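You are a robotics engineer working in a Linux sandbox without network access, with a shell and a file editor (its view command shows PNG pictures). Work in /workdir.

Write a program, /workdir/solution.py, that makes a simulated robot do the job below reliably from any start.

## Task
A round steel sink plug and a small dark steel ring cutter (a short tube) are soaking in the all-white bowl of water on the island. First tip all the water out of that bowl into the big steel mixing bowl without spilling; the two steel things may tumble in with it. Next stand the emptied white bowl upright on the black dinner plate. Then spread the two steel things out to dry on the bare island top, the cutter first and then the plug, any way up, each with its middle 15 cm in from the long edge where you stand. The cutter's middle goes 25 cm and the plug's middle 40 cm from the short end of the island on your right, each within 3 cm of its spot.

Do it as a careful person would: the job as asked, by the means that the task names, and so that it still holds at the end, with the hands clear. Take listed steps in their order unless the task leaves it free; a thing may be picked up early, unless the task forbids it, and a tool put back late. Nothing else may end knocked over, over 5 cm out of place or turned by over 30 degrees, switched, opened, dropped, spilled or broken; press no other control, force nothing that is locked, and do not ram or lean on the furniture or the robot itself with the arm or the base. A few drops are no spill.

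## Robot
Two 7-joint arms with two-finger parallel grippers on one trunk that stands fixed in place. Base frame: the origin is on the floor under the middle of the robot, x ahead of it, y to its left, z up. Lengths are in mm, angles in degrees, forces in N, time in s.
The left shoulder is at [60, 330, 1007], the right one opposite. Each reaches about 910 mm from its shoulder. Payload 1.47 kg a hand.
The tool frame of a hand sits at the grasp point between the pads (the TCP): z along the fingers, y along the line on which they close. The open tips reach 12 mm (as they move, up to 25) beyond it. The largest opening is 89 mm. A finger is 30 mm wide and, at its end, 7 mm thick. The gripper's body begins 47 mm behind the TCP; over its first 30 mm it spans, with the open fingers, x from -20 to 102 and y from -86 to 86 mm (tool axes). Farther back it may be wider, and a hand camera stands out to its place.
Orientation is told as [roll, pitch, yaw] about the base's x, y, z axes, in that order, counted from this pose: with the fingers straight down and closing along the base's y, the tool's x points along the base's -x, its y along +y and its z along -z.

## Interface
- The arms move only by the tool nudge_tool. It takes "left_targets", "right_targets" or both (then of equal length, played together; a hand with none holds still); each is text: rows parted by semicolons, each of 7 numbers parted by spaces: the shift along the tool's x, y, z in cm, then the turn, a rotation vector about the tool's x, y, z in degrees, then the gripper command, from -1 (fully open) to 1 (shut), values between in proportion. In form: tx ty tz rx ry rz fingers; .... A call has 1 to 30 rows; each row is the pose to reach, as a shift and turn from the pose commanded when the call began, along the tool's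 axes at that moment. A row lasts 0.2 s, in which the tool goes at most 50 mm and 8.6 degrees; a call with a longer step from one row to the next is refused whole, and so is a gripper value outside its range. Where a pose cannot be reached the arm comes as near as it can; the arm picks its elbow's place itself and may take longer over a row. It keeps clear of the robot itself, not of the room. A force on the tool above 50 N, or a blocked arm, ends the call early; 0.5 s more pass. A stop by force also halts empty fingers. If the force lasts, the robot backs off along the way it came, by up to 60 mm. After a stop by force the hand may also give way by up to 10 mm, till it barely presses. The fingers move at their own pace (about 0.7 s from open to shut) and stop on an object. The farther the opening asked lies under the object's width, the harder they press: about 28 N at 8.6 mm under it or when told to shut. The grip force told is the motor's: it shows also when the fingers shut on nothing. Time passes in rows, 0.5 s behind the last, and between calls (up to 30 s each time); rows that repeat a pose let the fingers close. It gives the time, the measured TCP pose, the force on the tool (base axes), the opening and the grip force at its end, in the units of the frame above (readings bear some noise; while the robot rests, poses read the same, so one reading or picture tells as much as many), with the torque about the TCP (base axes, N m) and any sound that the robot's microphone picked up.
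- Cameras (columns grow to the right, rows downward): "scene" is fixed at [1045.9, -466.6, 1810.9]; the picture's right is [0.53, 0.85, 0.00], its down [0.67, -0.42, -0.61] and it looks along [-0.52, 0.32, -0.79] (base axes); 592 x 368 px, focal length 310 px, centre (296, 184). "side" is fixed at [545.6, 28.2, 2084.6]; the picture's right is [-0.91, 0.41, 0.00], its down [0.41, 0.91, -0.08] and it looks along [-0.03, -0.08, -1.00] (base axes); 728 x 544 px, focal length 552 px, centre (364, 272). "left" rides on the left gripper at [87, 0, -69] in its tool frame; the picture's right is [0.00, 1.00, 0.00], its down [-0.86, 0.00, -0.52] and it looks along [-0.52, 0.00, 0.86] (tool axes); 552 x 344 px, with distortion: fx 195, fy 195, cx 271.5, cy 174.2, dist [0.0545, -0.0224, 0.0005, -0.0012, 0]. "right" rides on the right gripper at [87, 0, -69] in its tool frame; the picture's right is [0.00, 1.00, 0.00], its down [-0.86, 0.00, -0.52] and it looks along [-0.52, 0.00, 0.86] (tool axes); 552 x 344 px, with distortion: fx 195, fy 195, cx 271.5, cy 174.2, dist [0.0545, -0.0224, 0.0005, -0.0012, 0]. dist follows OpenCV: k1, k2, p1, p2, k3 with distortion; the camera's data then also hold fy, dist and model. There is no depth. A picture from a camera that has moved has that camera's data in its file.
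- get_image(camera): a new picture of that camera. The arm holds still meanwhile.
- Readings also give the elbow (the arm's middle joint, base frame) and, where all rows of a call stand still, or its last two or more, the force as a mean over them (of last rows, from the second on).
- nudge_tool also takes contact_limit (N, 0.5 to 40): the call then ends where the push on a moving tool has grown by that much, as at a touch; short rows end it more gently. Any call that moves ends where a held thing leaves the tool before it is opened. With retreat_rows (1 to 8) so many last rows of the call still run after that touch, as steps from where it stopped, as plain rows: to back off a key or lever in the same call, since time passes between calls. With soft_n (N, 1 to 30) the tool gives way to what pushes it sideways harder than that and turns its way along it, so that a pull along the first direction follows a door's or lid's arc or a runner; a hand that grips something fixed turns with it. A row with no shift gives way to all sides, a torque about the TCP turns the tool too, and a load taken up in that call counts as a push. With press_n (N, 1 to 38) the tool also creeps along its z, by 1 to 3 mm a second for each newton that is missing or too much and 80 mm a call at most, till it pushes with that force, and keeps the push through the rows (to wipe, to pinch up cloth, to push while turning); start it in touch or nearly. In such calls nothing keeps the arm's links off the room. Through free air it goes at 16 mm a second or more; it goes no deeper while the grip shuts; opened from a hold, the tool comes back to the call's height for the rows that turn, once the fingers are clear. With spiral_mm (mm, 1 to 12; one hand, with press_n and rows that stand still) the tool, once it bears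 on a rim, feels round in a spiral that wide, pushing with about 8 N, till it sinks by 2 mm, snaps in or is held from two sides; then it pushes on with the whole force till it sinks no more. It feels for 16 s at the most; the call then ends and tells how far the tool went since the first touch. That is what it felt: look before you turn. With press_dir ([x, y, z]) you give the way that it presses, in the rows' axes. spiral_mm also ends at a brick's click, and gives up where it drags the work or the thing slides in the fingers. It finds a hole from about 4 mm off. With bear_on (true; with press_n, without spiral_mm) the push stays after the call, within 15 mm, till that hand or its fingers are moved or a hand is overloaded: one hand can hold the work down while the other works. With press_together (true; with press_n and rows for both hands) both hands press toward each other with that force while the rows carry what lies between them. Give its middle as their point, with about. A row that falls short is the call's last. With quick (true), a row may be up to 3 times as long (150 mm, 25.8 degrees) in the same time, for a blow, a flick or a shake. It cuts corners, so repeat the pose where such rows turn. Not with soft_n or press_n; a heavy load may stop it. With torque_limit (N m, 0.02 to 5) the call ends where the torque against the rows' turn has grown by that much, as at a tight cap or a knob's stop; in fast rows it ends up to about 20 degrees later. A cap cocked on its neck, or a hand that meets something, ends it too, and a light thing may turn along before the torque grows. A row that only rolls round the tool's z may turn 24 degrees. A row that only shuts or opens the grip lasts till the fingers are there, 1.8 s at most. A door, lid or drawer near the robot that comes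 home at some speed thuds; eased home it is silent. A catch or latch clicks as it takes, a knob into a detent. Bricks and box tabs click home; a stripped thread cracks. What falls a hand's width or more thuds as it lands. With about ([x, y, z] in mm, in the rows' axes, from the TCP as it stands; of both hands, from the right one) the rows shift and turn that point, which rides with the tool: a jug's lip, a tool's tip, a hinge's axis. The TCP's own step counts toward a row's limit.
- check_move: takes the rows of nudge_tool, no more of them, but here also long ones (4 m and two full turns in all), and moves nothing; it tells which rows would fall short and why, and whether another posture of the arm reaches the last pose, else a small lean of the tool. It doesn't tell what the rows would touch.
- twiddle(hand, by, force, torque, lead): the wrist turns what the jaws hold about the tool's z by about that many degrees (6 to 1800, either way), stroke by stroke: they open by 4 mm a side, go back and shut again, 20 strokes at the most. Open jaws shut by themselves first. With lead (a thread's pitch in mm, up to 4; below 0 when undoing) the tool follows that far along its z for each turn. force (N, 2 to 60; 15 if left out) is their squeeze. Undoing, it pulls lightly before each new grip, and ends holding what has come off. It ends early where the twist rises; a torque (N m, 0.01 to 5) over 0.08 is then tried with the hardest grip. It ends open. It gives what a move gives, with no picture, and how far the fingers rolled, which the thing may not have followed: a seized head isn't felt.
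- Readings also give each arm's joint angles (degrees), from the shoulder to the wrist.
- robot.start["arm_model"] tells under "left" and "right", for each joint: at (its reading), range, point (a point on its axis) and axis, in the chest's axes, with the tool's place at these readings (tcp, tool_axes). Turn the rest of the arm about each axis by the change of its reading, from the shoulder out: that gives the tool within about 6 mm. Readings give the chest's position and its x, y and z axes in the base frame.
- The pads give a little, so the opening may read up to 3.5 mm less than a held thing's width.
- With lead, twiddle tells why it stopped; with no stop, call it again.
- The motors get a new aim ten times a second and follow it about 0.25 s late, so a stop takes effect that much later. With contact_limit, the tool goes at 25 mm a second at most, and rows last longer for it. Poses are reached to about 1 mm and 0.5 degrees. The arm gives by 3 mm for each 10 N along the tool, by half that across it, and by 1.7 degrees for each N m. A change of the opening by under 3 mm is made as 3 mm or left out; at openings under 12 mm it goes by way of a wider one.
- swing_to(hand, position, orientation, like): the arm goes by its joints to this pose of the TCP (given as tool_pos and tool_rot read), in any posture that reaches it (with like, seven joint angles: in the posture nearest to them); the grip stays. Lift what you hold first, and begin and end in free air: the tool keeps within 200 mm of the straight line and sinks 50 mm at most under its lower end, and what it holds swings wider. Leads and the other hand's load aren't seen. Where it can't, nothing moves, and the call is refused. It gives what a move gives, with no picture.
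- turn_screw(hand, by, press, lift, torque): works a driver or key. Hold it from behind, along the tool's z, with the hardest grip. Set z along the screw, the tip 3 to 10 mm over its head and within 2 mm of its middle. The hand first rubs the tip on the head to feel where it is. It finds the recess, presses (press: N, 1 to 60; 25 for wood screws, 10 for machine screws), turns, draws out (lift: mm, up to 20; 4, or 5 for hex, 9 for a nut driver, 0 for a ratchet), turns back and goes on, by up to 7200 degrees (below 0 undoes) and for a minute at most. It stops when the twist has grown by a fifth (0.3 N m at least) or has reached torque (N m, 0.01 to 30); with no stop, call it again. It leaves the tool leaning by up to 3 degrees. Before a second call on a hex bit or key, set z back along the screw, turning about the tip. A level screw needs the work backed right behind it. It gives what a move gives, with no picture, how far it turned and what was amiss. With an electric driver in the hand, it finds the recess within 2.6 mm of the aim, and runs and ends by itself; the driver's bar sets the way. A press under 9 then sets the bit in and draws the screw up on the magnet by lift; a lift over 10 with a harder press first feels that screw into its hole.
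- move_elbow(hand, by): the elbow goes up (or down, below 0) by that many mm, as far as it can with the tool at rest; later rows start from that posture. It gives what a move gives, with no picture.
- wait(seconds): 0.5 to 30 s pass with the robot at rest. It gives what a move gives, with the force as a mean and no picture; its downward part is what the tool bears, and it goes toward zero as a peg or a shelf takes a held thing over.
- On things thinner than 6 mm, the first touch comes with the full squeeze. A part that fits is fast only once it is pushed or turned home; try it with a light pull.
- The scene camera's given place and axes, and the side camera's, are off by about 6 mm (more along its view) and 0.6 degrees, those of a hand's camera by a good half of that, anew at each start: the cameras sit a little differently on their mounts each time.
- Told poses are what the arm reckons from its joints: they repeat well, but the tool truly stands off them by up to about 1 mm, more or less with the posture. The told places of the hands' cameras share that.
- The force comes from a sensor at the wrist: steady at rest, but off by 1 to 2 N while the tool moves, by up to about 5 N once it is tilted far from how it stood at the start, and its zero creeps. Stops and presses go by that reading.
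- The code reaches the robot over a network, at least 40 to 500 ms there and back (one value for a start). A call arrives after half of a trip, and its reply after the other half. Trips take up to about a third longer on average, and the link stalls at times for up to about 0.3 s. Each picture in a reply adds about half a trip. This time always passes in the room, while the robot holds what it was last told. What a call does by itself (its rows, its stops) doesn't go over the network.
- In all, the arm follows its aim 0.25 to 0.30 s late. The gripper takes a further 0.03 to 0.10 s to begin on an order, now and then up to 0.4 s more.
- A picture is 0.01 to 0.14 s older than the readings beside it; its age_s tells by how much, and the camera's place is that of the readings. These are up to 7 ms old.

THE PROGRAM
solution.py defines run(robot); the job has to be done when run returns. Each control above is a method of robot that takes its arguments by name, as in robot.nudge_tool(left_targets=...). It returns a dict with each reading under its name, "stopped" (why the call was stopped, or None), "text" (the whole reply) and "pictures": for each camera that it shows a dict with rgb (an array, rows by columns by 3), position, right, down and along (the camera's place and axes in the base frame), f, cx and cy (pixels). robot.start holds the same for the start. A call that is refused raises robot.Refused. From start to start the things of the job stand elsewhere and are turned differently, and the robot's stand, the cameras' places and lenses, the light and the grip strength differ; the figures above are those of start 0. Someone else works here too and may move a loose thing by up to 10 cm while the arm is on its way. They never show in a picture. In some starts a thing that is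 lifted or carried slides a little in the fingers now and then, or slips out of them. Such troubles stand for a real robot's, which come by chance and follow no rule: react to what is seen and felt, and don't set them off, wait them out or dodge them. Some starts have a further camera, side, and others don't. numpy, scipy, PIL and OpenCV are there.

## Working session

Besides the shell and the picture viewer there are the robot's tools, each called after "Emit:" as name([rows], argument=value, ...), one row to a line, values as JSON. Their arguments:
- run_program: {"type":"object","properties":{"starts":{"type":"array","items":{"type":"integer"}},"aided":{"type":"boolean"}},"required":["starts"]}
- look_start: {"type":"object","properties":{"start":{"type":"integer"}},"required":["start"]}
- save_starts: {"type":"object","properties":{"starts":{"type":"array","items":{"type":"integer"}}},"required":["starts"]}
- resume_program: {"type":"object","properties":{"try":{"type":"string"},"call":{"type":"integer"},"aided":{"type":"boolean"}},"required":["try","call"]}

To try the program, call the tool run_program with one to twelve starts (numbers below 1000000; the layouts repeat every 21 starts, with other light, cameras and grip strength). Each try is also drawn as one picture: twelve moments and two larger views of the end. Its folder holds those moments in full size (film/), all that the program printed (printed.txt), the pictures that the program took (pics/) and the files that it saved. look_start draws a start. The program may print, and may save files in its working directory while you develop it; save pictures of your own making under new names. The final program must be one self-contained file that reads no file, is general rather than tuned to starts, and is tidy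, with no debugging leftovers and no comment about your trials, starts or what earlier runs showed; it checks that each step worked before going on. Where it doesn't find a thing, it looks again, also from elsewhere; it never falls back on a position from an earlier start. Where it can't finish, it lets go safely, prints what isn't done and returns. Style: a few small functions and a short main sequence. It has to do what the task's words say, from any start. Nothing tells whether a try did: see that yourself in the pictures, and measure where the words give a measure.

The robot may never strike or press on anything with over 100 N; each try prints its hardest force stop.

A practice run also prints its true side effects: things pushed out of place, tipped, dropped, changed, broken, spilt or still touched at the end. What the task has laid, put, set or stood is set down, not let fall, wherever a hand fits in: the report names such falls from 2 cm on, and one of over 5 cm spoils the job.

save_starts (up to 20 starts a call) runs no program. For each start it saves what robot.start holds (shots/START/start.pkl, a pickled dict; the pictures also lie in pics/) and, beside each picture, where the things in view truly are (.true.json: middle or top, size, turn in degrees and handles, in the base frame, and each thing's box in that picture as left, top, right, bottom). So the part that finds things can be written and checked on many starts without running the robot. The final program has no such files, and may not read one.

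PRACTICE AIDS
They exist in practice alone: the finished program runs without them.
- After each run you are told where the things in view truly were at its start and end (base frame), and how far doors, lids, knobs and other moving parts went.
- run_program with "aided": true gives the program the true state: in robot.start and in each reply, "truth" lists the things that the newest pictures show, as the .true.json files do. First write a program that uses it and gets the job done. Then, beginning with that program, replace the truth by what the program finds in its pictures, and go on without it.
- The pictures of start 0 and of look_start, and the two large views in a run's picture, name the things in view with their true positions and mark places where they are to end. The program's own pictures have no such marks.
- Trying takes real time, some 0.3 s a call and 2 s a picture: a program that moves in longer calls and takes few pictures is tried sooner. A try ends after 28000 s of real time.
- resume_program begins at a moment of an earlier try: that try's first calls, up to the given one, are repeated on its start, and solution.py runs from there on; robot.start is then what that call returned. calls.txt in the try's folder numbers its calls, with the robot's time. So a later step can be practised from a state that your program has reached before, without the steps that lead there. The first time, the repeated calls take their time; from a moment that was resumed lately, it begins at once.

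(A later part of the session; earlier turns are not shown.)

Emit:
run_program(starts=[1011,1012,1013,1014,1015,1016,1017,1018,1019,1020,1021,1022])

```text
start 1011: the program ran to its end; ended at 349 s after 214 calls; force stops 0; side effects: none; picture: runs/033_start1011/film.png
truly, at the start (base frame, mm): cereal bowl middle [560.0, -30.0, 934.0], turned -90.0 degrees; steel mixing bowl middle [477.0, 312.0, 962.0], turned -80.0 degrees; dinner plate middle [780.0, -100.0, 912.0], turned -90.0 degrees; dark steel cookie cutter middle [560.0, -52.0, 930.0], turned -90.0 degrees; concrete island top top [764.0, 630.0, 900.0], turned -90.0 degrees; plug middle [560.0, -30.0, 921.0], turned -90.0 degrees
truly, at the end (base frame, mm): cereal bowl middle [776.0, -92.0, 940.0], turned -86.0 degrees; steel mixing bowl middle [478.0, 313.0, 962.0], turned -80.0 degrees; dinner plate middle [780.0, -100.0, 912.0], turned -90.0 degrees; dark steel cookie cutter middle [478.0, -206.0, 910.0], turned -52.0 degrees; concrete island top top [764.0, 630.0, 900.0], turned -90.0 degrees; plug middle [482.0, -61.0, 913.0], turned -54.0 degrees
truly, parts that move: top right island unit pan drawer slides from 0 (shut) to 685 (open) mm: 0 at the start, 0 to 0 on the way, 0 at the end; middle right island unit pan drawer slides from 0 (shut) to 685 (open) mm: 0 at the start, 0 to 0 on the way, 0 at the end

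start 1012: the program ran to its end; ended at 278 s after 176 calls; force stops 0; side effects: none; picture: runs/033_start1012/film.png
truly, at the start (base frame, mm): cereal bowl middle [560.0, 70.0, 934.0], turned -90.0 degrees; steel mixing bowl middle [464.0, 406.0, 962.0], turned 171.0 degrees; dinner plate middle [780.0, 0.0, 912.0], turned -90.0 degrees; dark steel cookie cutter middle [560.0, 48.0, 930.0], turned -90.0 degrees; concrete island top top [764.0, 730.0, 900.0], turned -90.0 degrees; plug middle [560.0, 70.0, 921.0], turned -90.0 degrees
truly, at the end (base frame, mm): cereal bowl middle [782.0, -1.0, 940.0], turned -87.0 degrees; steel mixing bowl middle [464.0, 406.0, 962.0], turned 171.0 degrees; dinner plate middle [780.0, 0.0, 912.0], turned -90.0 degrees; dark steel cookie cutter middle [480.0, -109.0, 910.0], turned -136.0 degrees; concrete island top top [764.0, 730.0, 900.0], turned -90.0 degrees; plug middle [477.0, 40.0, 913.0], turned -112.0 degrees
truly, parts that move: top right island unit pan drawer slides from 0 (shut) to 685 (open) mm: 0 at the start, 0 to 0 on the way, 0 at the end; middle right island unit pan drawer slides from 0 (shut) to 685 (open) mm: 0 at the start, 0 to 0 on the way, 0 at the end; right middle island unit door turns from 0 (shut) to 108 (open) degrees: 0 at the start, 0 to 0 on the way, 0 at the end

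start 1013: the program ran to its end; ended at 390 s after 220 calls; force stops 0; side effects: none; picture: runs/033_start1013/film.png
truly, at the start (base frame, mm): cereal bowl middle [452.0, 481.0, 934.0], turned -45.0 degrees; steel mixing bowl middle [133.0, 658.0, 962.0], turned 163.0 degrees; dinner plate middle [657.0, 587.0, 912.0], turned -45.0 degrees; dark steel cookie cutter middle [468.0, 465.0, 930.0], turned -45.0 degrees; concrete island top top [130.0, 1092.0, 900.0], turned -45.0 degrees; plug middle [452.0, 481.0, 921.0], turned -45.0 degrees
truly, at the end (base frame, mm): cereal bowl middle [670.0, 591.0, 940.0], turned -47.0 degrees; steel mixing bowl middle [133.0, 658.0, 962.0], turned 163.0 degrees; dinner plate middle [657.0, 587.0, 912.0], turned -45.0 degrees; dark steel cookie cutter middle [525.0, 299.0, 910.0], turned 86.0 degrees; concrete island top top [130.0, 1092.0, 900.0], turned -45.0 degrees; plug middle [423.0, 405.0, 913.0], turned 165.0 degrees
truly, parts that move: top right island unit pan drawer slides from 0 (shut) to 685 (open) mm: 0 at the start, 0 to 0 on the way, 0 at the end; middle right island unit pan drawer slides from 0 (shut) to 685 (open) mm: 0 at the start, 0 to 0 on the way, 0 at the end

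start 1014: the program ran to its end; ended at 375 s after 212 calls; force stops 0; side effects: none; picture: runs/033_start1014/film.png
truly, at the start (base frame, mm): cereal bowl middle [560.0, 70.0, 934.0], turned -90.0 degrees; steel mixing bowl middle [495.0, 420.0, 962.0], turned -74.0 degrees; dinner plate middle [780.0, 0.0, 912.0], turned -90.0 degrees; dark steel cookie cutter middle [560.0, 48.0, 930.0], turned -90.0 degrees; concrete island top top [764.0, 730.0, 900.0], turned -90.0 degrees; plug middle [560.0, 70.0, 921.0], turned -90.0 degrees
truly, at the end (base frame, mm): cereal bowl middle [788.0, 3.0, 940.0], turned -87.0 degrees; steel mixing bowl middle [495.0, 420.0, 962.0], turned -74.0 degrees; dinner plate middle [780.0, 0.0, 912.0], turned -90.0 degrees; dark steel cookie cutter middle [483.0, -109.0, 910.0], turned -46.0 degrees; concrete island top top [764.0, 730.0, 900.0], turned -90.0 degrees; plug middle [481.0, 42.0, 913.0], turned 43.0 degrees
truly, parts that move: top right island unit pan drawer slides from 0 (shut) to 685 (open) mm: 0 at the start, 0 to 0 on the way, 0 at the end; middle right island unit pan drawer slides from 0 (shut) to 685 (open) mm: 0 at the start, 0 to 0 on the way, 0 at the end

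start 1015: the program ran to its end; ended at 403 s after 224 calls; force stops 0; side effects: none; picture: runs/033_start1015/film.png
truly, at the start (base frame, mm): cereal bowl middle [560.0, 70.0, 934.0], turned -90.0 degrees; steel mixing bowl middle [449.0, 412.0, 962.0], turned 17.0 degrees; dinner plate middle [780.0, 0.0, 912.0], turned -90.0 degrees; dark steel cookie cutter middle [560.0, 48.0, 930.0], turned -90.0 degrees; concrete island top top [764.0, 730.0, 900.0], turned -90.0 degrees; plug middle [560.0, 70.0, 921.0], turned -90.0 degrees
truly, at the end (base frame, mm): cereal bowl middle [789.0, 1.0, 940.0], turned -87.0 degrees; steel mixing bowl middle [449.0, 413.0, 962.0], turned 17.0 degrees; dinner plate middle [780.0, 0.0, 912.0], turned -90.0 degrees; dark steel cookie cutter middle [482.0, -107.0, 910.0], turned 44.0 degrees; concrete island top top [764.0, 730.0, 900.0], turned -90.0 degrees; plug middle [481.0, 43.0, 913.0], turned -64.0 degrees
truly, parts that move: top right island unit pan drawer slides from 0 (shut) to 685 (open) mm: 0 at the start, 0 to 0 on the way, 0 at the end; middle right island unit pan drawer slides from 0 (shut) to 685 (open) mm: 0 at the start, 0 to 0 on the way, 0 at the end; right middle island unit door turns from 0 (shut) to 108 (open) degrees: 0 at the start, 0 to 0 on the way, 0 at the end

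start 1016: the program ran to its end; ended at 331 s after 216 calls; force stops 0; side effects: none; picture: runs/033_start1016/film.png
truly, at the start (base frame, mm): cereal bowl middle [610.0, 20.0, 934.0], turned -90.0 degrees; steel mixing bowl middle [535.0, 476.0, 962.0], turned 63.0 degrees; dinner plate middle [830.0, -50.0, 912.0], turned -90.0 degrees; dark steel cookie cutter middle [610.0, -2.0, 930.0], turned -90.0 degrees; concrete island top top [814.0, 680.0, 900.0], turned -90.0 degrees; plug middle [610.0, 20.0, 921.0], turned -90.0 degrees
truly, at the end (base frame, mm): cereal bowl middle [829.0, -43.0, 940.0], turned -87.0 degrees; steel mixing bowl middle [535.0, 476.0, 962.0], turned 64.0 degrees; dinner plate middle [830.0, -50.0, 912.0], turned -90.0 degrees; dark steel cookie cutter middle [534.0, -163.0, 910.0], turned 134.0 degrees; concrete island top top [814.0, 680.0, 900.0], turned -90.0 degrees; plug middle [529.0, -11.0, 913.0], turned 0.0 degrees
truly, parts that move: top right island unit pan drawer slides from 0 (shut) to 685 (open) mm: 0 at the start, 0 to 0 on the way, 0 at the end; middle right island unit pan drawer slides from 0 (shut) to 685 (open) mm: 0 at the start, 0 to 0 on the way, 0 at the end; right middle island unit door turns from 0 (shut) to 108 (open) degrees: 0 at the start, 0 to 0 on the way, 0 at the end

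start 1017: the program ran to its end; ended at 344 s after 224 calls; force stops 0; side effects: none; picture: runs/033_start1017/film.png
truly, at the start (base frame, mm): cereal bowl middle [560.0, 70.0, 934.0], turned -90.0 degrees; steel mixing bowl middle [514.0, 475.0, 962.0], turned -17.0 degrees; dinner plate middle [780.0, 0.0, 912.0], turned -90.0 degrees; dark steel cookie cutter middle [560.0, 48.0, 930.0], turned -90.0 degrees; concrete island top top [764.0, 730.0, 900.0], turned -90.0 degrees; plug middle [560.0, 70.0, 921.0], turned -90.0 degrees
truly, at the end (base frame, mm): cereal bowl middle [789.0, 1.0, 940.0], turned -87.0 degrees; steel mixing bowl middle [514.0, 475.0, 962.0], turned -17.0 degrees; dinner plate middle [780.0, 0.0, 912.0], turned -90.0 degrees; dark steel cookie cutter middle [482.0, -114.0, 910.0], turned -136.0 degrees; concrete island top top [764.0, 730.0, 900.0], turned -90.0 degrees; plug middle [482.0, 34.0, 913.0], turned -20.0 degrees
truly, parts that move: top right island unit pan drawer slides from 0 (shut) to 685 (open) mm: 0 at the start, 0 to 0 on the way, 0 at the end; middle right island unit pan drawer slides from 0 (shut) to 685 (open) mm: 0 at the start, 0 to 0 on the way, 0 at the end; right middle island unit door turns from 0 (shut) to 108 (open) degrees: 0 at the start, 0 to 0 on the way, 0 at the end

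start 1018: the program ran to its end; ended at 328 s after 214 calls; force stops 0; side effects: none; picture: runs/033_start1018/film.png
truly, at the start (base frame, mm): cereal bowl middle [610.0, 70.0, 934.0], turned -90.0 degrees; steel mixing bowl middle [536.0, 393.0, 962.0], turned 172.0 degrees; dinner plate middle [830.0, 0.0, 912.0], turned -90.0 degrees; dark steel cookie cutter middle [610.0, 48.0, 930.0], turned -90.0 degrees; concrete island top top [814.0, 730.0, 900.0], turned -90.0 degrees; plug middle [610.0, 70.0, 921.0], turned -90.0 degrees
truly, at the end (base frame, mm): cereal bowl middle [828.0, 4.0, 940.0], turned -88.0 degrees; steel mixing bowl middle [536.0, 393.0, 962.0], turned 172.0 degrees; dinner plate middle [830.0, 0.0, 912.0], turned -90.0 degrees; dark steel cookie cutter middle [533.0, -110.0, 910.0], turned 137.0 degrees; plug middle [531.0, 40.0, 913.0], turned 14.0 degrees
truly, parts that move: top right island unit pan drawer slides from 0 (shut) to 685 (open) mm: 0 at the start, 0 to 0 on the way, 0 at the end; middle right island unit pan drawer slides from 0 (shut) to 685 (open) mm: 0 at the start, 0 to 0 on the way, 0 at the end

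start 1019: the program ran to its end; ended at 568 s after 342 calls; force stops 0; side effects: mixing bowl was pushed out of place; picture: runs/033_start1019/film.png
truly, at the start (base frame, mm): cereal bowl middle [560.0, -30.0, 934.0], turned -90.0 degrees; steel mixing bowl middle [536.0, 533.0, 963.0], turned 117.0 degrees; dinner plate middle [780.0, -100.0, 912.0], turned -90.0 degrees; dark steel cookie cutter middle [560.0, -52.0, 930.0], turned -90.0 degrees; concrete island top top [764.0, 630.0, 900.0], turned -90.0 degrees; plug middle [560.0, -30.0, 921.0], turned -90.0 degrees
truly, at the end (base frame, mm): cereal bowl middle [780.0, -94.0, 940.0], turned -80.0 degrees; steel mixing bowl middle [529.0, 519.0, 962.0], turned 4.0 degrees; dinner plate middle [780.0, -100.0, 912.0], turned -90.0 degrees; dark steel cookie cutter middle [477.0, -206.0, 910.0], turned -52.0 degrees; concrete island top top [764.0, 630.0, 900.0], turned -90.0 degrees; plug middle [481.0, -61.0, 913.0], turned -151.0 degrees
truly, parts that move: top right island unit pan drawer slides from 0 (shut) to 685 (open) mm: 0 at the start, 0 to 0 on the way, 0 at the end; middle right island unit pan drawer slides from 0 (shut) to 685 (open) mm: 0 at the start, 0 to 0 on the way, 0 at the end

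start 1020: the program ran to its end; ended at 324 s after 178 calls; force stops 0; side effects: none; picture: runs/033_start1020/film.png
truly, at the start (base frame, mm): cereal bowl middle [410.0, -180.0, 934.0], turned -90.0 degrees; steel mixing bowl middle [342.0, 276.0, 962.0], turned 5.0 degrees; dinner plate middle [630.0, -250.0, 912.0], turned -90.0 degrees; dark steel cookie cutter middle [410.0, -202.0, 930.0], turned -90.0 degrees; concrete island top top [614.0, 480.0, 900.0], turned -90.0 degrees; plug middle [410.0, -180.0, 921.0], turned -90.0 degrees
truly, at the end (base frame, mm): cereal bowl middle [636.0, -260.0, 940.0], turned -81.0 degrees; steel mixing bowl middle [342.0, 276.0, 962.0], turned 5.0 degrees; dinner plate middle [630.0, -250.0, 912.0], turned -90.0 degrees; dark steel cookie cutter middle [334.0, -366.0, 910.0], turned 22.0 degrees; concrete island top top [614.0, 480.0, 900.0], turned -90.0 degrees; plug middle [334.0, -213.0, 913.0], turned 78.0 degrees; brown boiled egg middle [670.0, 366.0, 946.0], turned 112.0 degrees; small glass dish middle [729.0, 275.0, 940.0], turned -90.0 degrees; conical flask middle [785.0, 359.0, 968.0], turned -121.0 degrees

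start 1021: the program ran to its end; ended at 324 s after 214 calls; force stops 0; side effects: none; picture: runs/033_start1021/film.png
truly, at the start (base frame, mm): cereal bowl middle [560.0, -30.0, 934.0], turned -90.0 degrees; steel mixing bowl middle [482.0, 345.0, 962.0], turned -1.0 degrees; dinner plate middle [780.0, -100.0, 912.0], turned -90.0 degrees; dark steel cookie cutter middle [560.0, -52.0, 930.0], turned -90.0 degrees; concrete island top top [764.0, 630.0, 900.0], turned -90.0 degrees; plug middle [560.0, -30.0, 921.0], turned -90.0 degrees
truly, at the end (base frame, mm): cereal bowl middle [784.0, -97.0, 940.0], turned -81.0 degrees; steel mixing bowl middle [482.0, 345.0, 962.0], turned -1.0 degrees; dinner plate middle [780.0, -100.0, 912.0], turned -90.0 degrees; dark steel cookie cutter middle [479.0, -209.0, 910.0], turned -52.0 degrees; concrete island top top [764.0, 630.0, 900.0], turned -90.0 degrees; plug middle [480.0, -62.0, 913.0], turned -160.0 degrees
truly, parts that move: top right island unit pan drawer slides from 0 (shut) to 685 (open) mm: 0 at the start, 0 to 0 on the way, 0 at the end; middle right island unit pan drawer slides from 0 (shut) to 685 (open) mm: 0 at the start, 0 to 0 on the way, 0 at the end; right middle island unit door turns from 0 (shut) to 108 (open) degrees: 0 at the start, 0 to 0 on the way, 0 at the end

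start 1022: the program ran to its end; ended at 350 s after 176 calls; force stops 0; side effects: none; picture: runs/033_start1022/film.png
truly, at the start (base frame, mm): cereal bowl middle [610.0, 20.0, 934.0], turned -90.0 degrees; steel mixing bowl middle [529.0, 355.0, 962.0], turned 78.0 degrees; dinner plate middle [830.0, -50.0, 912.0], turned -90.0 degrees; dark steel cookie cutter middle [610.0, -2.0, 930.0], turned -90.0 degrees; concrete island top top [814.0, 680.0, 900.0], turned -90.0 degrees; plug middle [610.0, 20.0, 921.0], turned -90.0 degrees
truly, at the end (base frame, mm): cereal bowl middle [824.0, -42.0, 940.0], turned -87.0 degrees; steel mixing bowl middle [529.0, 355.0, 962.0], turned 78.0 degrees; dinner plate middle [830.0, -50.0, 912.0], turned -90.0 degrees; dark steel cookie cutter middle [529.0, -160.0, 915.0], turned 124.0 degrees; plug middle [529.0, -11.0, 913.0], turned 95.0 degrees
truly, parts that move: top right island unit pan drawer slides from 0 (shut) to 685 (open) mm: 0 at the start, 0 to 0 on the way, 0 at the end; middle right island unit pan drawer slides from 0 (shut) to 685 (open) mm: 0 at the start, 0 to 0 on the way, 0 at the end
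```

```bash
cd /workdir && cmp solution.py final_v2.py && echo same && wc solution.py && ls && ls -d */ | head -50 && grep -n "open(\|pickle\|truth\|imwrite\|np.save\|np.load" solution.py
```

```text
same
 1018  6071 45817 solution.py
base.py
camlib.py
crop.py
dev.py
ds.py
e1.py
e2.py
e3.py
e4.py
e5.py
e6.py
early.py
ev.sh
final_v1.py
final_v2.py
find.py
flip.py
flip_old.py
inj.py
inj2.py
kin.py
lg.py
lst.py
mk.sh
motion.py
old1
old2
pd.py
pics
pics.py
ps.py
runs
seen.pkl
set.pkl
sheet.py
shots
slips.py
solution.py
start0
t1.py
t10.py
t11.py
t12.py
t13.py
t14.py
t15.py
t16.py
t17.py
t18.py
t19.py
t2.py
t20.py
t21.py
t22.py
t23.py
t24.py
t25.py
t26.py
t27.py
t28.pkl
t28.py
t28.txt
t29.pkl
t29.py
t29.txt
t3.py
t30.py
t31.py
t32.py
t33.py
t33.txt
t34.py
t35.pkl
t35.py
t36.py
t4.py
t5.py
t6.py
t7.py
t8.py
t9.py
task.py
v
vision.py
vision_old.py
old1/
old2/
pics/
runs/
shots/
start0/
v/
```

```bash
cd /workdir && sed -n 1,420p solution.py
```

```text
"""Empty the white bowl into the mixing bowl, stand it on the plate, lay the cutter and the plug out to dry.

Lengths are in mm and angles in degrees, in the base frame. A pose is a TCP place p and tool axes R.
"""
from contextlib import suppress

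import cv2
import numpy as np
from scipy.spatial.transform import Rotation

UP = np.array([0.0, 0.0, 1.0])
TOP = 900.0         # height of the island top
CRUISE = 1100.0     # height at which the hand passes over everything
OPEN = 89.0
RNG = np.random.default_rng(0)


class Trouble(Exception):
    """A step did not work."""


class Slipped(Trouble):
    """The held thing has left the fingers."""


# ---------------------------------------------------------------- geometry and motion

def unit(heading):
    a = np.radians(heading)
    return np.stack([np.cos(a), np.sin(a), np.zeros_like(a)], -1)


def heading(v):
    return np.degrees(np.arctan2(v[1], v[0]))


def wrap(angle):
    return (angle + 180) % 360 - 180


def normed(v):
    return v / np.maximum(np.linalg.norm(v, axis=-1, keepdims=True), 1e-9)


def apart(a, b):
    """Distance on the level."""
    return np.linalg.norm(np.asarray(a)[..., :2] - np.asarray(b)[..., :2], axis=-1)


def at_height(p, z):
    return np.insert(np.asarray(p, float)[..., :2], 2, z, -1)


def eased(count):
    """Shares of a way, from 0 to 1, that start and end slowly."""
    return (1 - np.cos(np.linspace(0, np.pi, count))) / 2


def turn(axis, angle):
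    return Rotation.from_rotvec(np.multiply(axis, angle), degrees=True).as_matrix()


def attitude(camera_heading, lean=0.0, toward=None):
    """Tool axes: fingers down, camera to one side, then the tips swung by `lean` toward a heading."""
    x = unit(camera_heading)
    swing = turn(unit((camera_heading if toward is None else toward) - 90), lean)
    return swing @ np.column_stack([x, np.cross(-UP, x), -UP])


def yaw_and_lean(R):
    """Tool axes as the camera's heading and a lean (rotation vector) that turns along with it."""
    lean = normed(np.cross(-UP, R[:, 2])) * np.degrees(np.arccos(np.clip(-R[2, 2], -1, 1)))
    yaw = heading(turn(lean, -1) @ R[:, 0])
    return yaw, turn(UP, -yaw) @ lean


READY = np.array([450.0, 300.0, 1230.0]), attitude(0, 25)       # the left hand, which does the work
PARKED = np.array([-30.0, -840.0, 1180.0]), attitude(-10)       # the right hand, out of its way


class Arm:
    """One arm, with its pose as last read, the opening last asked of it and whether it holds something."""

    def __init__(self, robot, side):
        self.robot, self.side, self.opening, self.holds = robot, side, OPEN, False
        self.misses = []        # where the fingers were aimed in grasps that came up empty
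        self.shoulder = np.add(robot.start["chest position"], robot.start["arm_model"][side]["point"][0])
        self.settle(robot.start)
        self.mount = mount_error(robot.start["pictures"][side], self.p, self.R)

    def read(self, name):
        return np.array(self.reply[f"{self.side}_{name}"])

    def settle(self, reply):
        self.reply = reply
        self.p = self.read("tool_pos")
        self.R = Rotation.from_euler("xyz", self.read("tool_rot"), degrees=True).as_matrix() @ attitude(180)

    def view(self, reply=None):
        reply = reply or self.robot.get_image(camera=self.side)
        return View(reply["pictures"][self.side], self.R @ self.mount)

    def bearing(self, p):
        return heading(p[:2] - self.shoulder[:2])

    def roll(self, p, R):
        """The last joint's turn, 0 to 360, from its dead spot where the camera faces the shoulder."""
        return (yaw_and_lean(R)[0] - self.bearing(p - 247 * R[:, 2]) + 180) % 360

    def spans(self, p, R):
        """Whether the wrist lies neither too near the shoulder nor too far from it."""
        wrist = p - 247 * R[:, 2] - self.shoulder
        x, y, z = wrist @ R
        return np.hypot(*wrist[:2]) > 170 and np.hypot(np.hypot(x, y) - 76, z) < 630

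    def line(self, start, end, step, swing):
        """Poses from start to end, eased, with the wrist turning the way that its range allows."""
        (p0, R0), (p1, R1) = start, end
        (yaw0, lean0), (yaw1, lean1) = yaw_and_lean(R0), yaw_and_lean(R1)
        roll0, roll1 = self.roll(p0, R0), self.roll(p1, R1)
        if p0 is self.p:
            joint = self.read("joint angles")[6] + 180
            roll0 = joint + wrap(roll0 - joint)
        yaw = roll1 - roll0 + wrap(yaw1 - yaw0 - roll1 + roll0)
        size = max(np.linalg.norm(p1 - p0) / step, (abs(yaw) + np.linalg.norm(lean1 - lean0)) / swing)
        return [(p0 + (p1 - p0) * s, turn(UP, yaw0 + yaw * s) @ turn(lean0 + (lean1 - lean0) * s, 1) @ attitude(0))
                for s in eased(int(1.6 * size) + 2)[1:]]

    def rows(self, poses):
        rows, spin = [], np.zeros(3)
        for p, R, opening in ((*pose, self.opening)[:3] for pose in poses):
            before, spin = spin, Rotation.from_matrix(self.R.T @ R).as_rotvec(degrees=True)
            if np.linalg.norm(spin - before) > 180:
                spin = spin - 360 * normed(spin)
            rows.append([*self.R.T @ (p - self.p) / 10, *spin, 1 - 2 * opening / OPEN])
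        return {f"{self.side}_targets": "; ".join(" ".join(f"{v:.3f}" for v in row) for row in rows)}

    def reaches(self, *goals):
        poses = [(self.p, self.R)]
        for goal in goals:
            poses += self.line(poses[-1], goal, 300, 60)
        return "short" not in self.robot.check_move(**self.rows(poses[1:][-30:]))["text"]

    def play(self, poses, **options):
        """Run the poses, each with an opening of its own or none; False where a touch or a block ended them."""
        for i in range(0, len(poses), 30):
            part = poses[i:i + 30]
            self.settle(self.robot.nudge_tool(**self.rows(part), **options))
            if self.holds and (self.read("finger_gap") < 3 or "left the tool" in self.reply["text"]):
                self.holds = False
                raise Slipped("the held thing slipped out")
            if self.reply["stopped"] or np.linalg.norm(self.p - part[-1][0]) > 9:
                return False
        return True

    def go(self, p, R=None, step=35.0, swing=7.0, **options):
        goal = (np.array(p, float), self.R if R is None else R)
        return self.play(self.line((self.p, self.R), goal, step, swing), **options)

    def travel(self, p, R=None, step=35.0):
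        R = self.R if R is None else R
        if not (self.reaches((p, R)) and self.go(p, R, step)):
            raise Trouble(f"the hand cannot get to {np.round(p)}")

    def hop(self, p, R, height=CRUISE, step=35.0):
        """Back out along the fingers to a safe height, cross over, and come in along them."""
        if self.p[2] < height - 5:
            self.travel(backed(self.p, self.R, height), step=step)
        self.travel(backed(p, R, height), R, step)
        if p[2] < height:
            self.travel(p, step=step)

    def rise(self, height, step=35.0):
        self.travel(at_height(self.p, max(self.p[2], height)), step=step)

    def swing(self, p, R, posture):
        angles = Rotation.from_matrix(R @ attitude(180).T).as_euler("xyz", degrees=True)
        self.settle(self.robot.swing_to(hand=self.side, position=p.tolist(), orientation=angles.tolist(), like=posture))

    def grip(self, opening):
        self.opening, self.holds = min(opening, OPEN), False
        self.play([(self.p, self.R)])
        self.holds = opening == 0 and self.read("finger_gap") > 3
        return self.read("finger_gap")

    def ahead(self, distance):
        """The place under a point that far beyond the fingers."""
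        return (self.p + distance * self.R[:, 2])[:2]


def backed(p, R, height):
    return p + R[:, 2] * max(0, height - p[2]) / R[2, 2]


def lower(arm, height):
    """Go straight down toward a height till something touches."""
    arm.go(at_height(arm.p, height), step=3, contact_limit=3)


def leave_bowl(arm):
    """Let go of a bowl's wall gently, and draw back along the fingers."""
    arm.grip(22)
    arm.grip(32)
    arm.travel(arm.p - 80 * arm.R[:, 2], step=15)


def go_home(arm):
    """Take the empty hand up to its ready pose, and the arm to a posture with room in all joints."""
    if arm.p[2] < READY[0][2] - 5:
        arm.go(at_height(arm.p, max(arm.p[2], CRUISE)))
        arm.go(*READY)
    arm.swing(*READY, [0, -25, 0, 110, 0, 70, 0])


# ---------------------------------------------------------------- fitting outlines to pictures

class View:
    """A picture with its camera, its thinned edges and its tones (brightness and warmth)."""

    def __init__(self, picture, shift=0.0):
        self.cam, self.eye = picture, picture["position"] + shift
        self.axes = np.column_stack([picture[k] for k in ("right", "down", "along")])
        rgb = picture["rgb"].astype(np.float32) + 5
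        grey = cv2.resize(np.sqrt(rgb.mean(2)), None, fx=2, fy=2, interpolation=cv2.INTER_CUBIC)
        gx, gy = (cv2.Sobel(cv2.GaussianBlur(grey, (0, 0), 1.6), cv2.CV_32F, *d) for d in ((1, 0), (0, 1)))
        ridge = cv2.Canny((100 * gx).astype(np.int16), (100 * gy).astype(np.int16), 10, 10, L2gradient=True) > 0
        size = np.hypot(gx, gy) + 1e-6
        self.edges = np.dstack([gx * gx - gy * gy, 2 * gx * gy]) * (ridge / (size ** 2 + 0.64))[..., None]
        matt = cv2.morphologyEx(cv2.GaussianBlur(rgb.mean(2), (0, 0), 0.6), cv2.MORPH_OPEN,
                                cv2.getStructuringElement(cv2.MORPH_ELLIPSE, (7, 7)))
        self.tones = np.log(np.dstack([matt, rgb[..., 0] / rgb[..., 2]]))
        self.blurred = {}

    def project(self, points):
        local = (points - self.eye) @ self.axes
        xy = local[..., :2] / np.maximum(local[..., 2:], 1e-3)
        r2 = np.minimum((xy ** 2).sum(-1, keepdims=True), 2.5)
        k1, k2 = self.cam.get("dist", (0, 0))[:2]
        return xy * (1 + r2 * (k1 + r2 * k2)) * self.cam["f"] + (self.cam["cx"], self.cam["cy"])

    def sample(self, layer, at, blur):
        """Values of a blurred layer at picture points; NaN outside the picture."""
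        if (layer, blur) not in self.blurred:
            self.blurred[layer, blur] = cv2.GaussianBlur(getattr(self, layer), (0, 0), blur)
        at = at.astype(np.float32)
        return cv2.remap(self.blurred[layer, blur], at[..., 0], at[..., 1], cv2.INTER_LINEAR, borderValue=[np.nan] * 4)

    def trace(self, points, tangents):
        at = self.project(points)
        return at, normed(self.project(points + tangents) - at)[..., ::-1] * (-1, 1)

    def beside(self, outline, blur):
        """The tones just outside and just inside an outline."""
        at, across = self.trace(*outline)
        return (self.sample("tones", at + across * side * (0.7 + blur), 0.6 * blur + 0.2) for side in (-1, 1))

    def edginess(self, outline, blur):
        """Near 1 where a crisp edge runs all along the outline."""
        at, across = self.trace(*outline)
        e, c, s = np.nan_to_num(self.sample("edges", 2 * at + 0.5, 2 * blur)), across[..., 0], across[..., 1]
        return np.clip(5 * blur * (e[..., 0] * (c * c - s * s) + e[..., 1] * 2 * c * s), -0.3, 1).mean(-1)

    def darkness(self, outline, blur):
        """Near 1 where the inside of the outline is darker than its surroundings and warmer, yet both are grey."""
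        outside, inside = self.beside(outline, blur)
        grey = np.maximum(abs(outside), abs(inside))[..., 1] < 0.65
        return (np.tanh(np.nan_to_num(outside - inside) @ (1.4, -10)) * grey).mean(-1)

    def tones_at(self, points):
        return self.sample("tones", self.project(points.reshape(1, -1, 3)), 1)[0]


def fit(views, measure, outline, guesses, spread, blurs=(3, 2, 1), keep=30, allowed=lambda trials: True):
    """Climb from the best guesses to where the outline suits the views best; gives that and its score."""
    def score(trials, blur):
        parts = np.array_split(trials, len(trials) // 4000 + 1)
        return np.hstack([np.mean([measure(v, outline(g, v.eye), blur) for v in views], 0) * allowed(g) for g in parts])

    best = guesses[np.argsort(-score(guesses, blurs[0]))[:keep]]
    for blur in blurs:
        for shrink in (1, 0.7, 0.5, 0.3):
            trials = best[:, None] + RNG.normal(size=(len(best), 40, best.shape[1])) * spread * shrink * blur / 3
            trials[:, 0] = best
            scores = score(trials.reshape(-1, best.shape[1]), blur).reshape(len(best), -1)
            best = trials[np.arange(len(best)), scores.argmax(1)]
    return best[scores.max(1).argmax()], scores.max()


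def grid(centre, reach, step):
    axis = np.arange(-reach, reach + 1, step)
    offsets = np.stack(np.meshgrid(axis, axis), -1).reshape(-1, 2)
    return np.asarray(centre)[:2] + offsets[np.hypot(*offsets.T) <= reach]


def ring(centres, axes, radius, count):
    """Points and tangents of circles."""
    a = normed(np.cross(axes, [0.6, 0.8, 0.001]))[..., None, :]
    b = np.cross(axes[..., None, :], a)
    t = np.linspace(0, 2 * np.pi, count, endpoint=False)[:, None]
    points = centres[..., None, :] + radius * (a * np.cos(t) + b * np.sin(t))
    return points, np.broadcast_to(b * np.cos(t) - a * np.sin(t), points.shape)


def stroke(starts, ways, spans):
    """Points and tangents of straight lines."""
    points = starts[:, None] + ways[:, None] * spans[:, None]
    return points, np.broadcast_to(ways[:, None], points.shape)


def joined(*outlines):
    return tuple(np.concatenate(part, -2) for part in zip(*outlines))


def level_rings(*rings):
    """Outline of a round thing that stands level, from circles given as (radius, height)."""
    return lambda xy, eye: joined(*(ring(at_height(xy, z), UP, r, int(r / 3) + 8) for r, z in rings))


def tilted_rings(*rings):
    """Outline of a round thing (middle and axis), from circles given as (radius, offset, weight)."""
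    return lambda g, eye: joined(*(ring(g[:, :3] + normed(g[:, 3:]) * h, normed(g[:, 3:]), r, n) for r, h, n in rings))


def cutter_outline(g, eye):
    centre, axis = g[:, None, :3], normed(g[:, None, 3:])
    side = normed(np.cross(axis, centre - eye))
    out = np.cross(axis, side) * np.sign((axis * (centre - eye)).sum(-1, keepdims=True))
    t = np.linspace(0.15, 0.85, 6)[:, None] * np.pi
    half = np.hstack([15 * axis + 10 * (side * np.cos(t) + out * np.sin(t)),
                      np.linspace(12, -12, 7)[:, None] * axis - 10 * side])
    way = np.hstack([out * np.cos(t) - side * np.sin(t), np.repeat(-axis, 7, 1)])
    return centre + np.hstack([half, -half]), np.hstack([way, -way])


def corner_outline(g, eye):
    """The island's two edges from its near right corner (x, y, heading of the short edge)."""
    corner, spans = at_height(g, TOP), np.linspace(10, 600, 32)
    return joined(stroke(corner, -unit(g[:, 2]), -spans), stroke(corner, unit(g[:, 2] + 90), spans))


def mount_error(picture, p, R):
    """How far a hand's camera sits off its told place (tool axes), from where its open fingers show."""
    corners = np.array([[15.8, 52, -10.5], [15.8, 51.4, 9.3], [15.8, 44.5, 9.3],
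                        [-14.2, 44.5, 10.2], [-14.2, 44.6, -27.5]])
    finger = stroke(corners[:-1], np.diff(corners, axis=0), np.linspace(0.15, 0.85, 6))
    points, tangents = (part.reshape(-1, 3) for part in finger)
    points, tangents = np.vstack([points, points * (1, -1, 1)]), normed(np.vstack([tangents, tangents * (1, -1, 1)]))
    shift, score = fit([View(picture)], View.edginess, lambda g, eye: (p + (points - g[:, None]) @ R.T, tangents @ R.T),
                       RNG.normal(size=(2000, 3)) * 4, 2, (2, 1, 0.7), 12)
    return shift if score > 0.4 else np.zeros(3)


# ---------------------------------------------------------------- finding things

WHITE_BOWL = level_rings((75.5, TOP + 69))
BOWL_ON_PLATE = level_rings((75.5, TOP + 75))
MIXING_BOWL = level_rings((129.5, TOP + 125), (122.3, TOP + 123))
UPTURNED_BOWL = level_rings((128, TOP + 3), (55, TOP + 125))
PLATE = level_rings((134, TOP + 25), (82, TOP + 10))
PLUG_KNOB_UP = tilted_rings((34.3, 0, 32), (28, 3, 16), (9, 20, 12))
PLUG_KNOB_DOWN = tilted_rings((34, 0, 32), (27.7, 5, 16), (4.8, 6, 12))
CUTTER_ON_END = tilted_rings((9.7, 15, 20), (9.7, -14, 10))
# how each may lie: least score, measure, outline, height over the ground, mean and scatter of the axis
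POSTURES = {"plug": [(0.4, View.edginess, PLUG_KNOB_UP, (3, 30), 2 * UP, (1, 1, 1)),
                     (0.4, View.edginess, PLUG_KNOB_DOWN, (15, 35), -2 * UP, (1, 1, 1))],
            "cutter": [(0.42, View.darkness, cutter_outline, (10, 10), 0, (1, 1, 0)),
                       (0.55, View.darkness, cutter_outline, (10, 30), 0, (1, 1, 1)),
                       (0.37, View.edginess, CUTTER_ON_END, (15, 15), UP, (0, 0, 0))]}
DOUBT = {"plug": 0.08, "cutter": 0.2}       # added to the least scores far from where the thing was last
SOLIDS = {"cutter": [(10, 0, 15)], "plug": [(34, 0, 4), (10, 12, 11)]}      # cylinders: radius, offset, half length
MIXING_WALL = (55, 66, 87, 100, 113, 121), TOP + np.array([4.4, 13, 36, 52, 85, 125])


def room_views(robot):
    return [View(robot.get_image(camera=c)["pictures"][c]) for c in ("scene", "side") if c in robot.start["pictures"]]


def aim(target, camera_heading, distance, lean=25.0):
    """The pose in which the hand's camera has the target in the middle of its picture."""
    R = attitude(camera_heading, lean)
    return target - R @ ((87, 0, -69) + distance * np.array([-0.52, 0, 0.86])), R


def look_lean(arm, place):
    return np.clip((apart(place, arm.shoulder) - 250) / 6, 8, 25)


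def shade(views, outline, place):
    """A thing's brightness against the pictures' own, and the share of it that is coloured."""
    tones = np.vstack([v.tones_at(outline(place[None], v.eye)[0]) - np.median(v.tones, (0, 1)) for v in views])
    return np.nanmedian(tones[:, 0]), np.mean(np.abs(tones[:, 1]) > 0.4)


def pick_out(views, outline, places, least, suits=lambda place: True):
    """The best place for an outline that also passes a test, with its score; None if there is none."""
    for _ in range(4):
        place, score = fit(views, View.edginess, outline, places, 4, (3, 2))
        if score < least:
            break
        if suits(place):
            return place, score
        places = places[apart(places, place) > 60]
    return None, 0


def spot_dishes(views):
    """Rough places of the white bowl, the plate and the mixing bowl, and whether that is upside down."""
    def all_white(place):
        bright, coloured = shade(views, level_rings((70, TOP + 60), (68, TOP + 45), (60, TOP + 30)), place)
        return bright > 0 and coloured < 0.06

    places = grid((500, 200), 750, 8)
    white, _ = pick_out(views, WHITE_BOWL, places, 0.4, all_white)
    plate, _ = pick_out(views, PLATE, places, 0.3, lambda p: shade(views, level_rings((105, TOP + 20)), p)[0] < -0.4)
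    if white is None or plate is None:
        return None
    places = places[(apart(places, plate) > 220) & (apart(places, white) > 150)]
    (mixing, upright), (other, upturned) = (pick_out(views, o, places, 0.3) for o in (MIXING_BOWL, UPTURNED_BOWL))
    if max(upright, upturned) > 0:
        return white, plate, mixing if upright > upturned else other, upright <= upturned
```

```bash
cd /workdir && sed -n 420,720p solution.py
```

```text
        return white, plate, mixing if upright > upturned else other, upright <= upturned


def survey(arm, views):
    for place in ((500, 100), (450, -100), (450, 450), None):
        dishes = spot_dishes(views)
        if dishes:
            return dishes
        if place:
            arm.hop(*aim(at_height(place, TOP), arm.bearing(np.array(place)), 480))
            views = [arm.view()] + room_views(arm.robot)
    raise Trouble("the bowls and the plate were not all found")


def locate(arm, outline, near, least):
    """Where a round thing stands now, up to 130 mm from where it was; the hand shifts if its view is poor."""
    for shift in ((0, 0, 0), (0, 0, 40), (-50, 0, 30)):
        if any(shift):
            arm.travel(arm.p + turn(UP, arm.bearing(arm.p)) @ shift, step=25)
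        close = arm.view()
        rough, _ = fit([close] + room_views(arm.robot), View.edginess, outline, grid(near, 130, 5), 3, (3, 2))
        place, score = fit([close], View.edginess, outline, grid(rough, 16, 2), 1, (2, 1))
        if score >= least:
            return place
    raise Trouble(f"lost sight of the dish that stood at {np.round(near)}")


def on_island(corner, inward, along):
    return at_height(corner, TOP) + inward * unit(corner[2]) + along * unit(corner[2] + 90)


def spot_corner(views, bowl):
    """Roughly the island's near right corner: where the tone of the top, as it is around a bowl, ends."""
    tops = {v: np.nanmedian(v.tones_at(ring(at_height(bowl, TOP), UP, 130, 48)[0]), 0) for v in views}

    def border(view, outline, blur):
        outside, inside = (np.exp(-np.linalg.norm((tones - tops[view]) / (0.5, 0.1), axis=-1))
                           for tones in view.beside(outline, blur))
        return np.nan_to_num(inside - outside).mean(-1)

    guesses = np.array([[*xy, a] for a in np.arange(-60, 61, 4.0) for xy in grid((350, -350), 480, 20)])
    return fit(views, border, corner_outline, guesses, (8, 8, 1), (6, 4, 2, 1))[0]


def find_corner(arm, views, bowl):
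    """The corner from several looks down on it: only edges at the top's height agree between them."""
    close, rough = [], spot_corner(views, bowl)
    for inward, along in ((110, 260), (240, 320), (170, 400), (60, 340), (280, 440)):
        look = aim(on_island(rough, inward, along), rough[2] - 90, 430, 45)
        if not (arm.reaches(look) and arm.go(*look)):
            continue
        close.append(arm.view())
        if len(close) > 1:
            rough = spot_corner(views + close, bowl)
            guesses = np.array([[*xy, rough[2] + a] for a in np.arange(-3, 3.1, 0.5) for xy in grid(rough, 40, 4)])
            corner, score = fit(close, View.edginess, corner_outline, guesses, (2, 2, 0.3))
            if score > 0.18 and apart(corner, rough) < 14:
                return corner
    raise Trouble("the island's corner was not found")


def in_bowl(place, mixing):
    return apart(place, mixing) < 100


def ground(points, mixing, inside, margin=1):
    """Height of what lies under points, as met from inside the mixing bowl or from beside it."""
    radius = apart(points, mixing)
    return np.interp(radius + margin, *MIXING_WALL) if inside else TOP + 125 * (radius - margin < 128)


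def distance(points, name, g):
    """How far points are from the cutter or the plug."""
    along = (points - g[:3]) @ g[3:]
    radial = np.linalg.norm(points - g[:3] - along[..., None] * g[3:], axis=-1)
    return np.min([np.maximum(radial - r, np.abs(along - h) - half) for r, h, half in SOLIDS[name]], 0)


def middle(name, g):
    return g[:3] + (9.5 if name == "plug" else 0) * g[3:]


def rests(name, g):
    """In which of these poses the thing could lie on the bare top."""
    up = normed(g[:, 3:])[:, 2]
    lowest = g[:, 2] + np.min([h * up - half * abs(up) - r * np.sqrt(1 - up ** 2) for r, h, half in SOLIDS[name]], 0)
    return (abs(lowest - TOP) < 10) & ((name == "cutter") | (up < -0.7) | (up > 0.92))


def spot_steel(views, place, mixing, wary):
    """Cutter and plug near a place, as far as they show: middle (of the plug's disc) and axis (toward its knob)."""
    def free(points, margin):
        return distance(points, "plug", seen["plug"]) > margin if seen else np.isfinite(points[..., 0])

    def match(name, least, measure, outline, heights, axis, scatter):
        xy = place[:2] + grid((0, 0), 80, 1) * (0.8 if inside else 1.6)
        guesses = np.hstack([at_height(xy, ground(xy, mixing, inside) + RNG.uniform(*heights, len(xy))),
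                             normed(RNG.normal(size=(len(xy), 3)) * scatter + axis)])
        spread = np.append((2.5, 2.5, min(np.ptp(heights), 3)), np.multiply(scatter, 0.15))
        g, score = fit(views, measure, outline, guesses[free(guesses[:, :3], 10)], spread, (4, 3, 2, 1),
                       allowed=lambda trials: inside or rests(name, trials))
        g[2], g[3:] = max(g[2], ground(g, mixing, inside) + heights[0]), normed(g[3:])
        return score * free(g[:3], 4) - least, g

    seen, inside = {}, in_bowl(place, mixing)
    for name, postures in POSTURES.items():
        excess, g = max((match(name, *posture) for posture in postures), key=lambda result: result[0])
        if excess > wary * DOUBT[name]:
            seen[name] = g
    return seen


def watch_mixing_bowl(arm, near):
    arm.hop(*aim(at_height(near, TOP), arm.bearing(near), 310, look_lean(arm, near)))
    return locate(arm, MIXING_BOWL, near, 0.35)


def inspect(arm, place, mixing, wary):
    """Look at a place from three sides, close up. A look into the mixing bowl brings `mixing` up to date."""
    arm.opening, inside = OPEN, in_bowl(place, mixing)
    if in_bowl(arm.p, mixing):
        arm.rise(CRUISE)
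    if abs(arm.read("joint angles")[2]) > 45:       # the elbow has sunk to one side
        go_home(arm)
    if inside:
        place = mixing[:] = watch_mixing_bowl(arm, mixing)
    way = arm.bearing(place)
    p, R = aim(at_height(place, TOP + 10), way, 215 if inside else 255, look_lean(arm, place))
    arm.hop(p - 20 * unit(way), R, CRUISE - 20)
    views = [arm.view()]
    for side in (90, -90):
        arm.go(p + 42 * unit(way + side), R)
        views.append(arm.view())
    return spot_steel(views, place, mixing, wary and not inside)


def search(arm, name, last, mixing, buried):
    """Look where a thing was last, then ever farther around.

    Gives all that shows where it is found or, if it may be `buried` under the plug, where that is.
    """
    offsets = grid(last, 510, 170) - mixing
    around = mixing + normed(offsets) * np.maximum(np.linalg.norm(offsets, axis=1, keepdims=True), 175)
    places = [mixing] + [place for place in around if 250 < apart(place, arm.shoulder) < 800]
    for place in [last[:2]] + sorted(places, key=lambda place: apart(place, last)):
        try:
            seen = inspect(arm, place, mixing, apart(place, last) > 100)
        except Trouble:
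            go_home(arm)
            continue
        if name in seen or (buried and "plug" in seen and in_bowl(seen["plug"], mixing)):
            return seen
    return {}


# ---------------------------------------------------------------- righting and sliding the mixing bowl

def watch_upturned_bowl(arm, near):
    arm.hop(*aim(at_height(near, TOP + 60), arm.bearing(near), 330, look_lean(arm, near)))
    return locate(arm, UPTURNED_BOWL, near, 0.3)


def drag(arm, place, goal):
    """Slide the upturned bowl by pressing on its base; gives the place where it is seen in the end."""
    for _ in range(4):
        arm.opening = 0
        arm.travel(at_height(place, TOP + 170), attitude(arm.bearing(place)))
        lower(arm, TOP + 140)
        arm.go(at_height(goal + 10 * normed(goal - place), arm.p[2]), step=12, press_n=12)
        arm.go(arm.p + 40 * UP)
        place = watch_upturned_bowl(arm, goal)
        if apart(place, goal) < 15:
            return place
    raise Trouble("the upturned mixing bowl does not slide")


def rim_pose(rim, way, tilt):
    """Pose and opening of the hand at the rim of the mixing bowl, tipped toward `way` from upside down."""
    R, opening = attitude(way + 90, min(95 + 0.35 * tilt, 169 - tilt), way), max(OPEN - 1.4 * tilt, 12) * (tilt < 56)
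    return rim + R @ (0, max(opening / 2 - 3.5, 0), 18), R, opening


def hook_rim(arm, place, way):
    """Lift the overhanging rim on one finger, so that the bowl tips up, and pinch it; whether it is held."""
    far = at_height(place, TOP + 3) + 126 * unit(way)
    arc = [rim_pose(far + 252 * (np.sin(np.radians(t)) * UP - np.cos(np.radians(t)) * unit(way)), way, t)
           for t in np.linspace(0, 55, 30)]
    p, R, arm.opening = arc[0]
    outside = p - 12 * UP - 60 * unit(way)
    arm.travel(at_height(outside, CRUISE + 30), R)
    arm.travel(outside, step=20)
    arm.go(p - 12 * UP, step=6, contact_limit=4)
    if arm.go(p, step=4) and arm.play(arc) and arm.grip(0) > 3:
        return True
    arm.opening = OPEN
    arm.play([pose for pose in arc[::-1] if pose[0][2] < arm.p[2]])
    arm.travel(outside, R, step=10)
    arm.rise(CRUISE + 30)
    return False


def turn_over(arm, home, way):
    """Turn the bowl that hangs by its rim upright, and stand it at a place."""
    start, end = at_height(arm.p, TOP + 285), at_height(home, TOP + 285) + 125 * unit(way - 90)
    arc = [rim_pose(start + (end - start) * s, way - 90 * s, 56 + 124 * s) for s in eased(60)]
    if arm.go(start, step=10) and arm.play(arc):
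        arm.go(at_height(arm.p, TOP + 140), step=15)
    lower(arm, TOP + 90)
    leave_bowl(arm)


def slide(arm, place, goal):
    """Slide the upright bowl to a goal by its rim, unless it is there; gives the place where it is seen in the end."""
    for _ in range(4):
        place = watch_mixing_bowl(arm, place)
        if apart(place, goal) < 25:
            break
        way, arm.opening = arm.bearing(place) - 120, 34
        p, R, _ = rim_pose(at_height(place, TOP + 125) + 125 * unit(way), way, 180)
        arm.hop(p - 45 * R[:, 2], R)
        if arm.go(p, step=8, contact_limit=5) and arm.grip(0) > 3:
            with suppress(Slipped):
                arm.go(p + at_height(goal - place, 0), step=8, contact_limit=10)
            place = place + (arm.p - p)[:2]
        leave_bowl(arm)
    return place


def right_mixing_bowl(arm, near, corner):
    """Slide the bowl till it overhangs the edge, take it by its rim, turn it over and stand it where it was."""
    home = place = watch_upturned_bowl(arm, near)
    way = corner[2]
    brink = on_island(corner, 66, (home - corner[:2]) @ unit(way + 90)[:2] + 150)[:2]
    for _ in range(3):
        with suppress(Slipped):
            if hook_rim(arm, drag(arm, place, brink), way):
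                turn_over(arm, home, way)
        go_home(arm)
        *_, place, upturned = survey(arm, [arm.view()] + room_views(arm.robot))
        if not upturned:
            return slide(arm, place, home)
        place = watch_upturned_bowl(arm, place)
    raise Trouble("the mixing bowl is still upside down")


# ---------------------------------------------------------------- the white bowl

# the pouring lip's path: tilt, distance past the mixing bowl's middle, height over the island
LIP_PATH = np.array([[0, 55, 225], [15, 65, 130], [30, 55, 90], [45, 40, 65], [60, 15, 52], [75, -10, 45],
                     [90, -32, 45], [105, -38, 47], [120, -45, 65]])


def bowl_pose(foot, way, tilt=0.0, pivot=(0, 0, 0)):
    """The hand's pose on the white bowl, which faces `way` from the hand and is tipped about a point of its own."""
    tip = turn(UP, way) @ turn((0, 1, 0), tilt)
    return foot + turn(UP, way) @ pivot + tip @ np.subtract((-66.5, 0, 50), pivot), tip @ attitude(-90, 23, 0)


def take_bowl(arm, place, floor=TOP):
    """Pinch the white bowl's near wall and lift it."""
    for _ in range(5):
        arm.opening = 32
        p, R = bowl_pose(at_height(place, floor), arm.bearing(place))
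        arm.hop(p - 90 * R[:, 2], R, CRUISE if apart(arm.p, p) > 150 else 0)
        before, place = place, locate(arm, level_rings((75.5, floor + 69)), place, 0.45)
        if apart(before, place) > 25:
            continue
        p, R = bowl_pose(at_height(place, floor), arm.bearing(place))
        arm.travel(p - 60 * R[:, 2], R)
        if arm.go(p, step=8, contact_limit=5) and 8 < arm.grip(0) < 20:
            return arm.travel(p + 25 * UP, step=8)
        leave_bowl(arm)
    raise Trouble("the white bowl could not be taken")


def bowl_is_empty(arm):
    """Whether the inside of the held bowl shows white all over."""
    p, R = bowl_pose(np.zeros(3), 0.0)
    inside = np.vstack([ring(z * UP, UP, r, 40)[0] for r, z in ((15, 9), (30, 12), (45, 22), (55, 34), (63, 48))])
    bright = arm.view().tones_at(arm.p + (inside[inside[:, 0] > 10] - p) @ R @ arm.R.T)[:, 0]
    return np.mean(bright < np.nanmedian(bright) - 0.6) < 0.03


def pour(arm, mixing):
    """Tip the held bowl out low inside the mixing bowl; gives that bowl's place."""
    def pose(tilt, rise=0.0):
        past, height = (np.interp(tilt, LIP_PATH[:, 0], LIP_PATH[:, k]) for k in (1, 2))
        way = arm.bearing(mixing) + 90
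        return bowl_pose(at_height(mixing, TOP + height + rise - 68) + (past - 75) * unit(way), way, tilt, (75, 0, 68))

    arm.rise(pose(0)[0][2], 25)
    for _ in range(3):
        arm.travel(*pose(0), step=30)
        before, mixing = mixing, locate(arm, MIXING_BOWL, mixing, 0.13)
        if apart(before, mixing) < 25:
            break
    for last in (112, 120, 120):
        arm.travel(*pose(0), step=20)
        tipped = arm.play([pose(tilt) for tilt in [*np.arange(2, last, 2.0)] + [last] * 8])
        arm.rise(pose(last, 110)[0][2], 20)
        empty = tipped and bowl_is_empty(arm)
```

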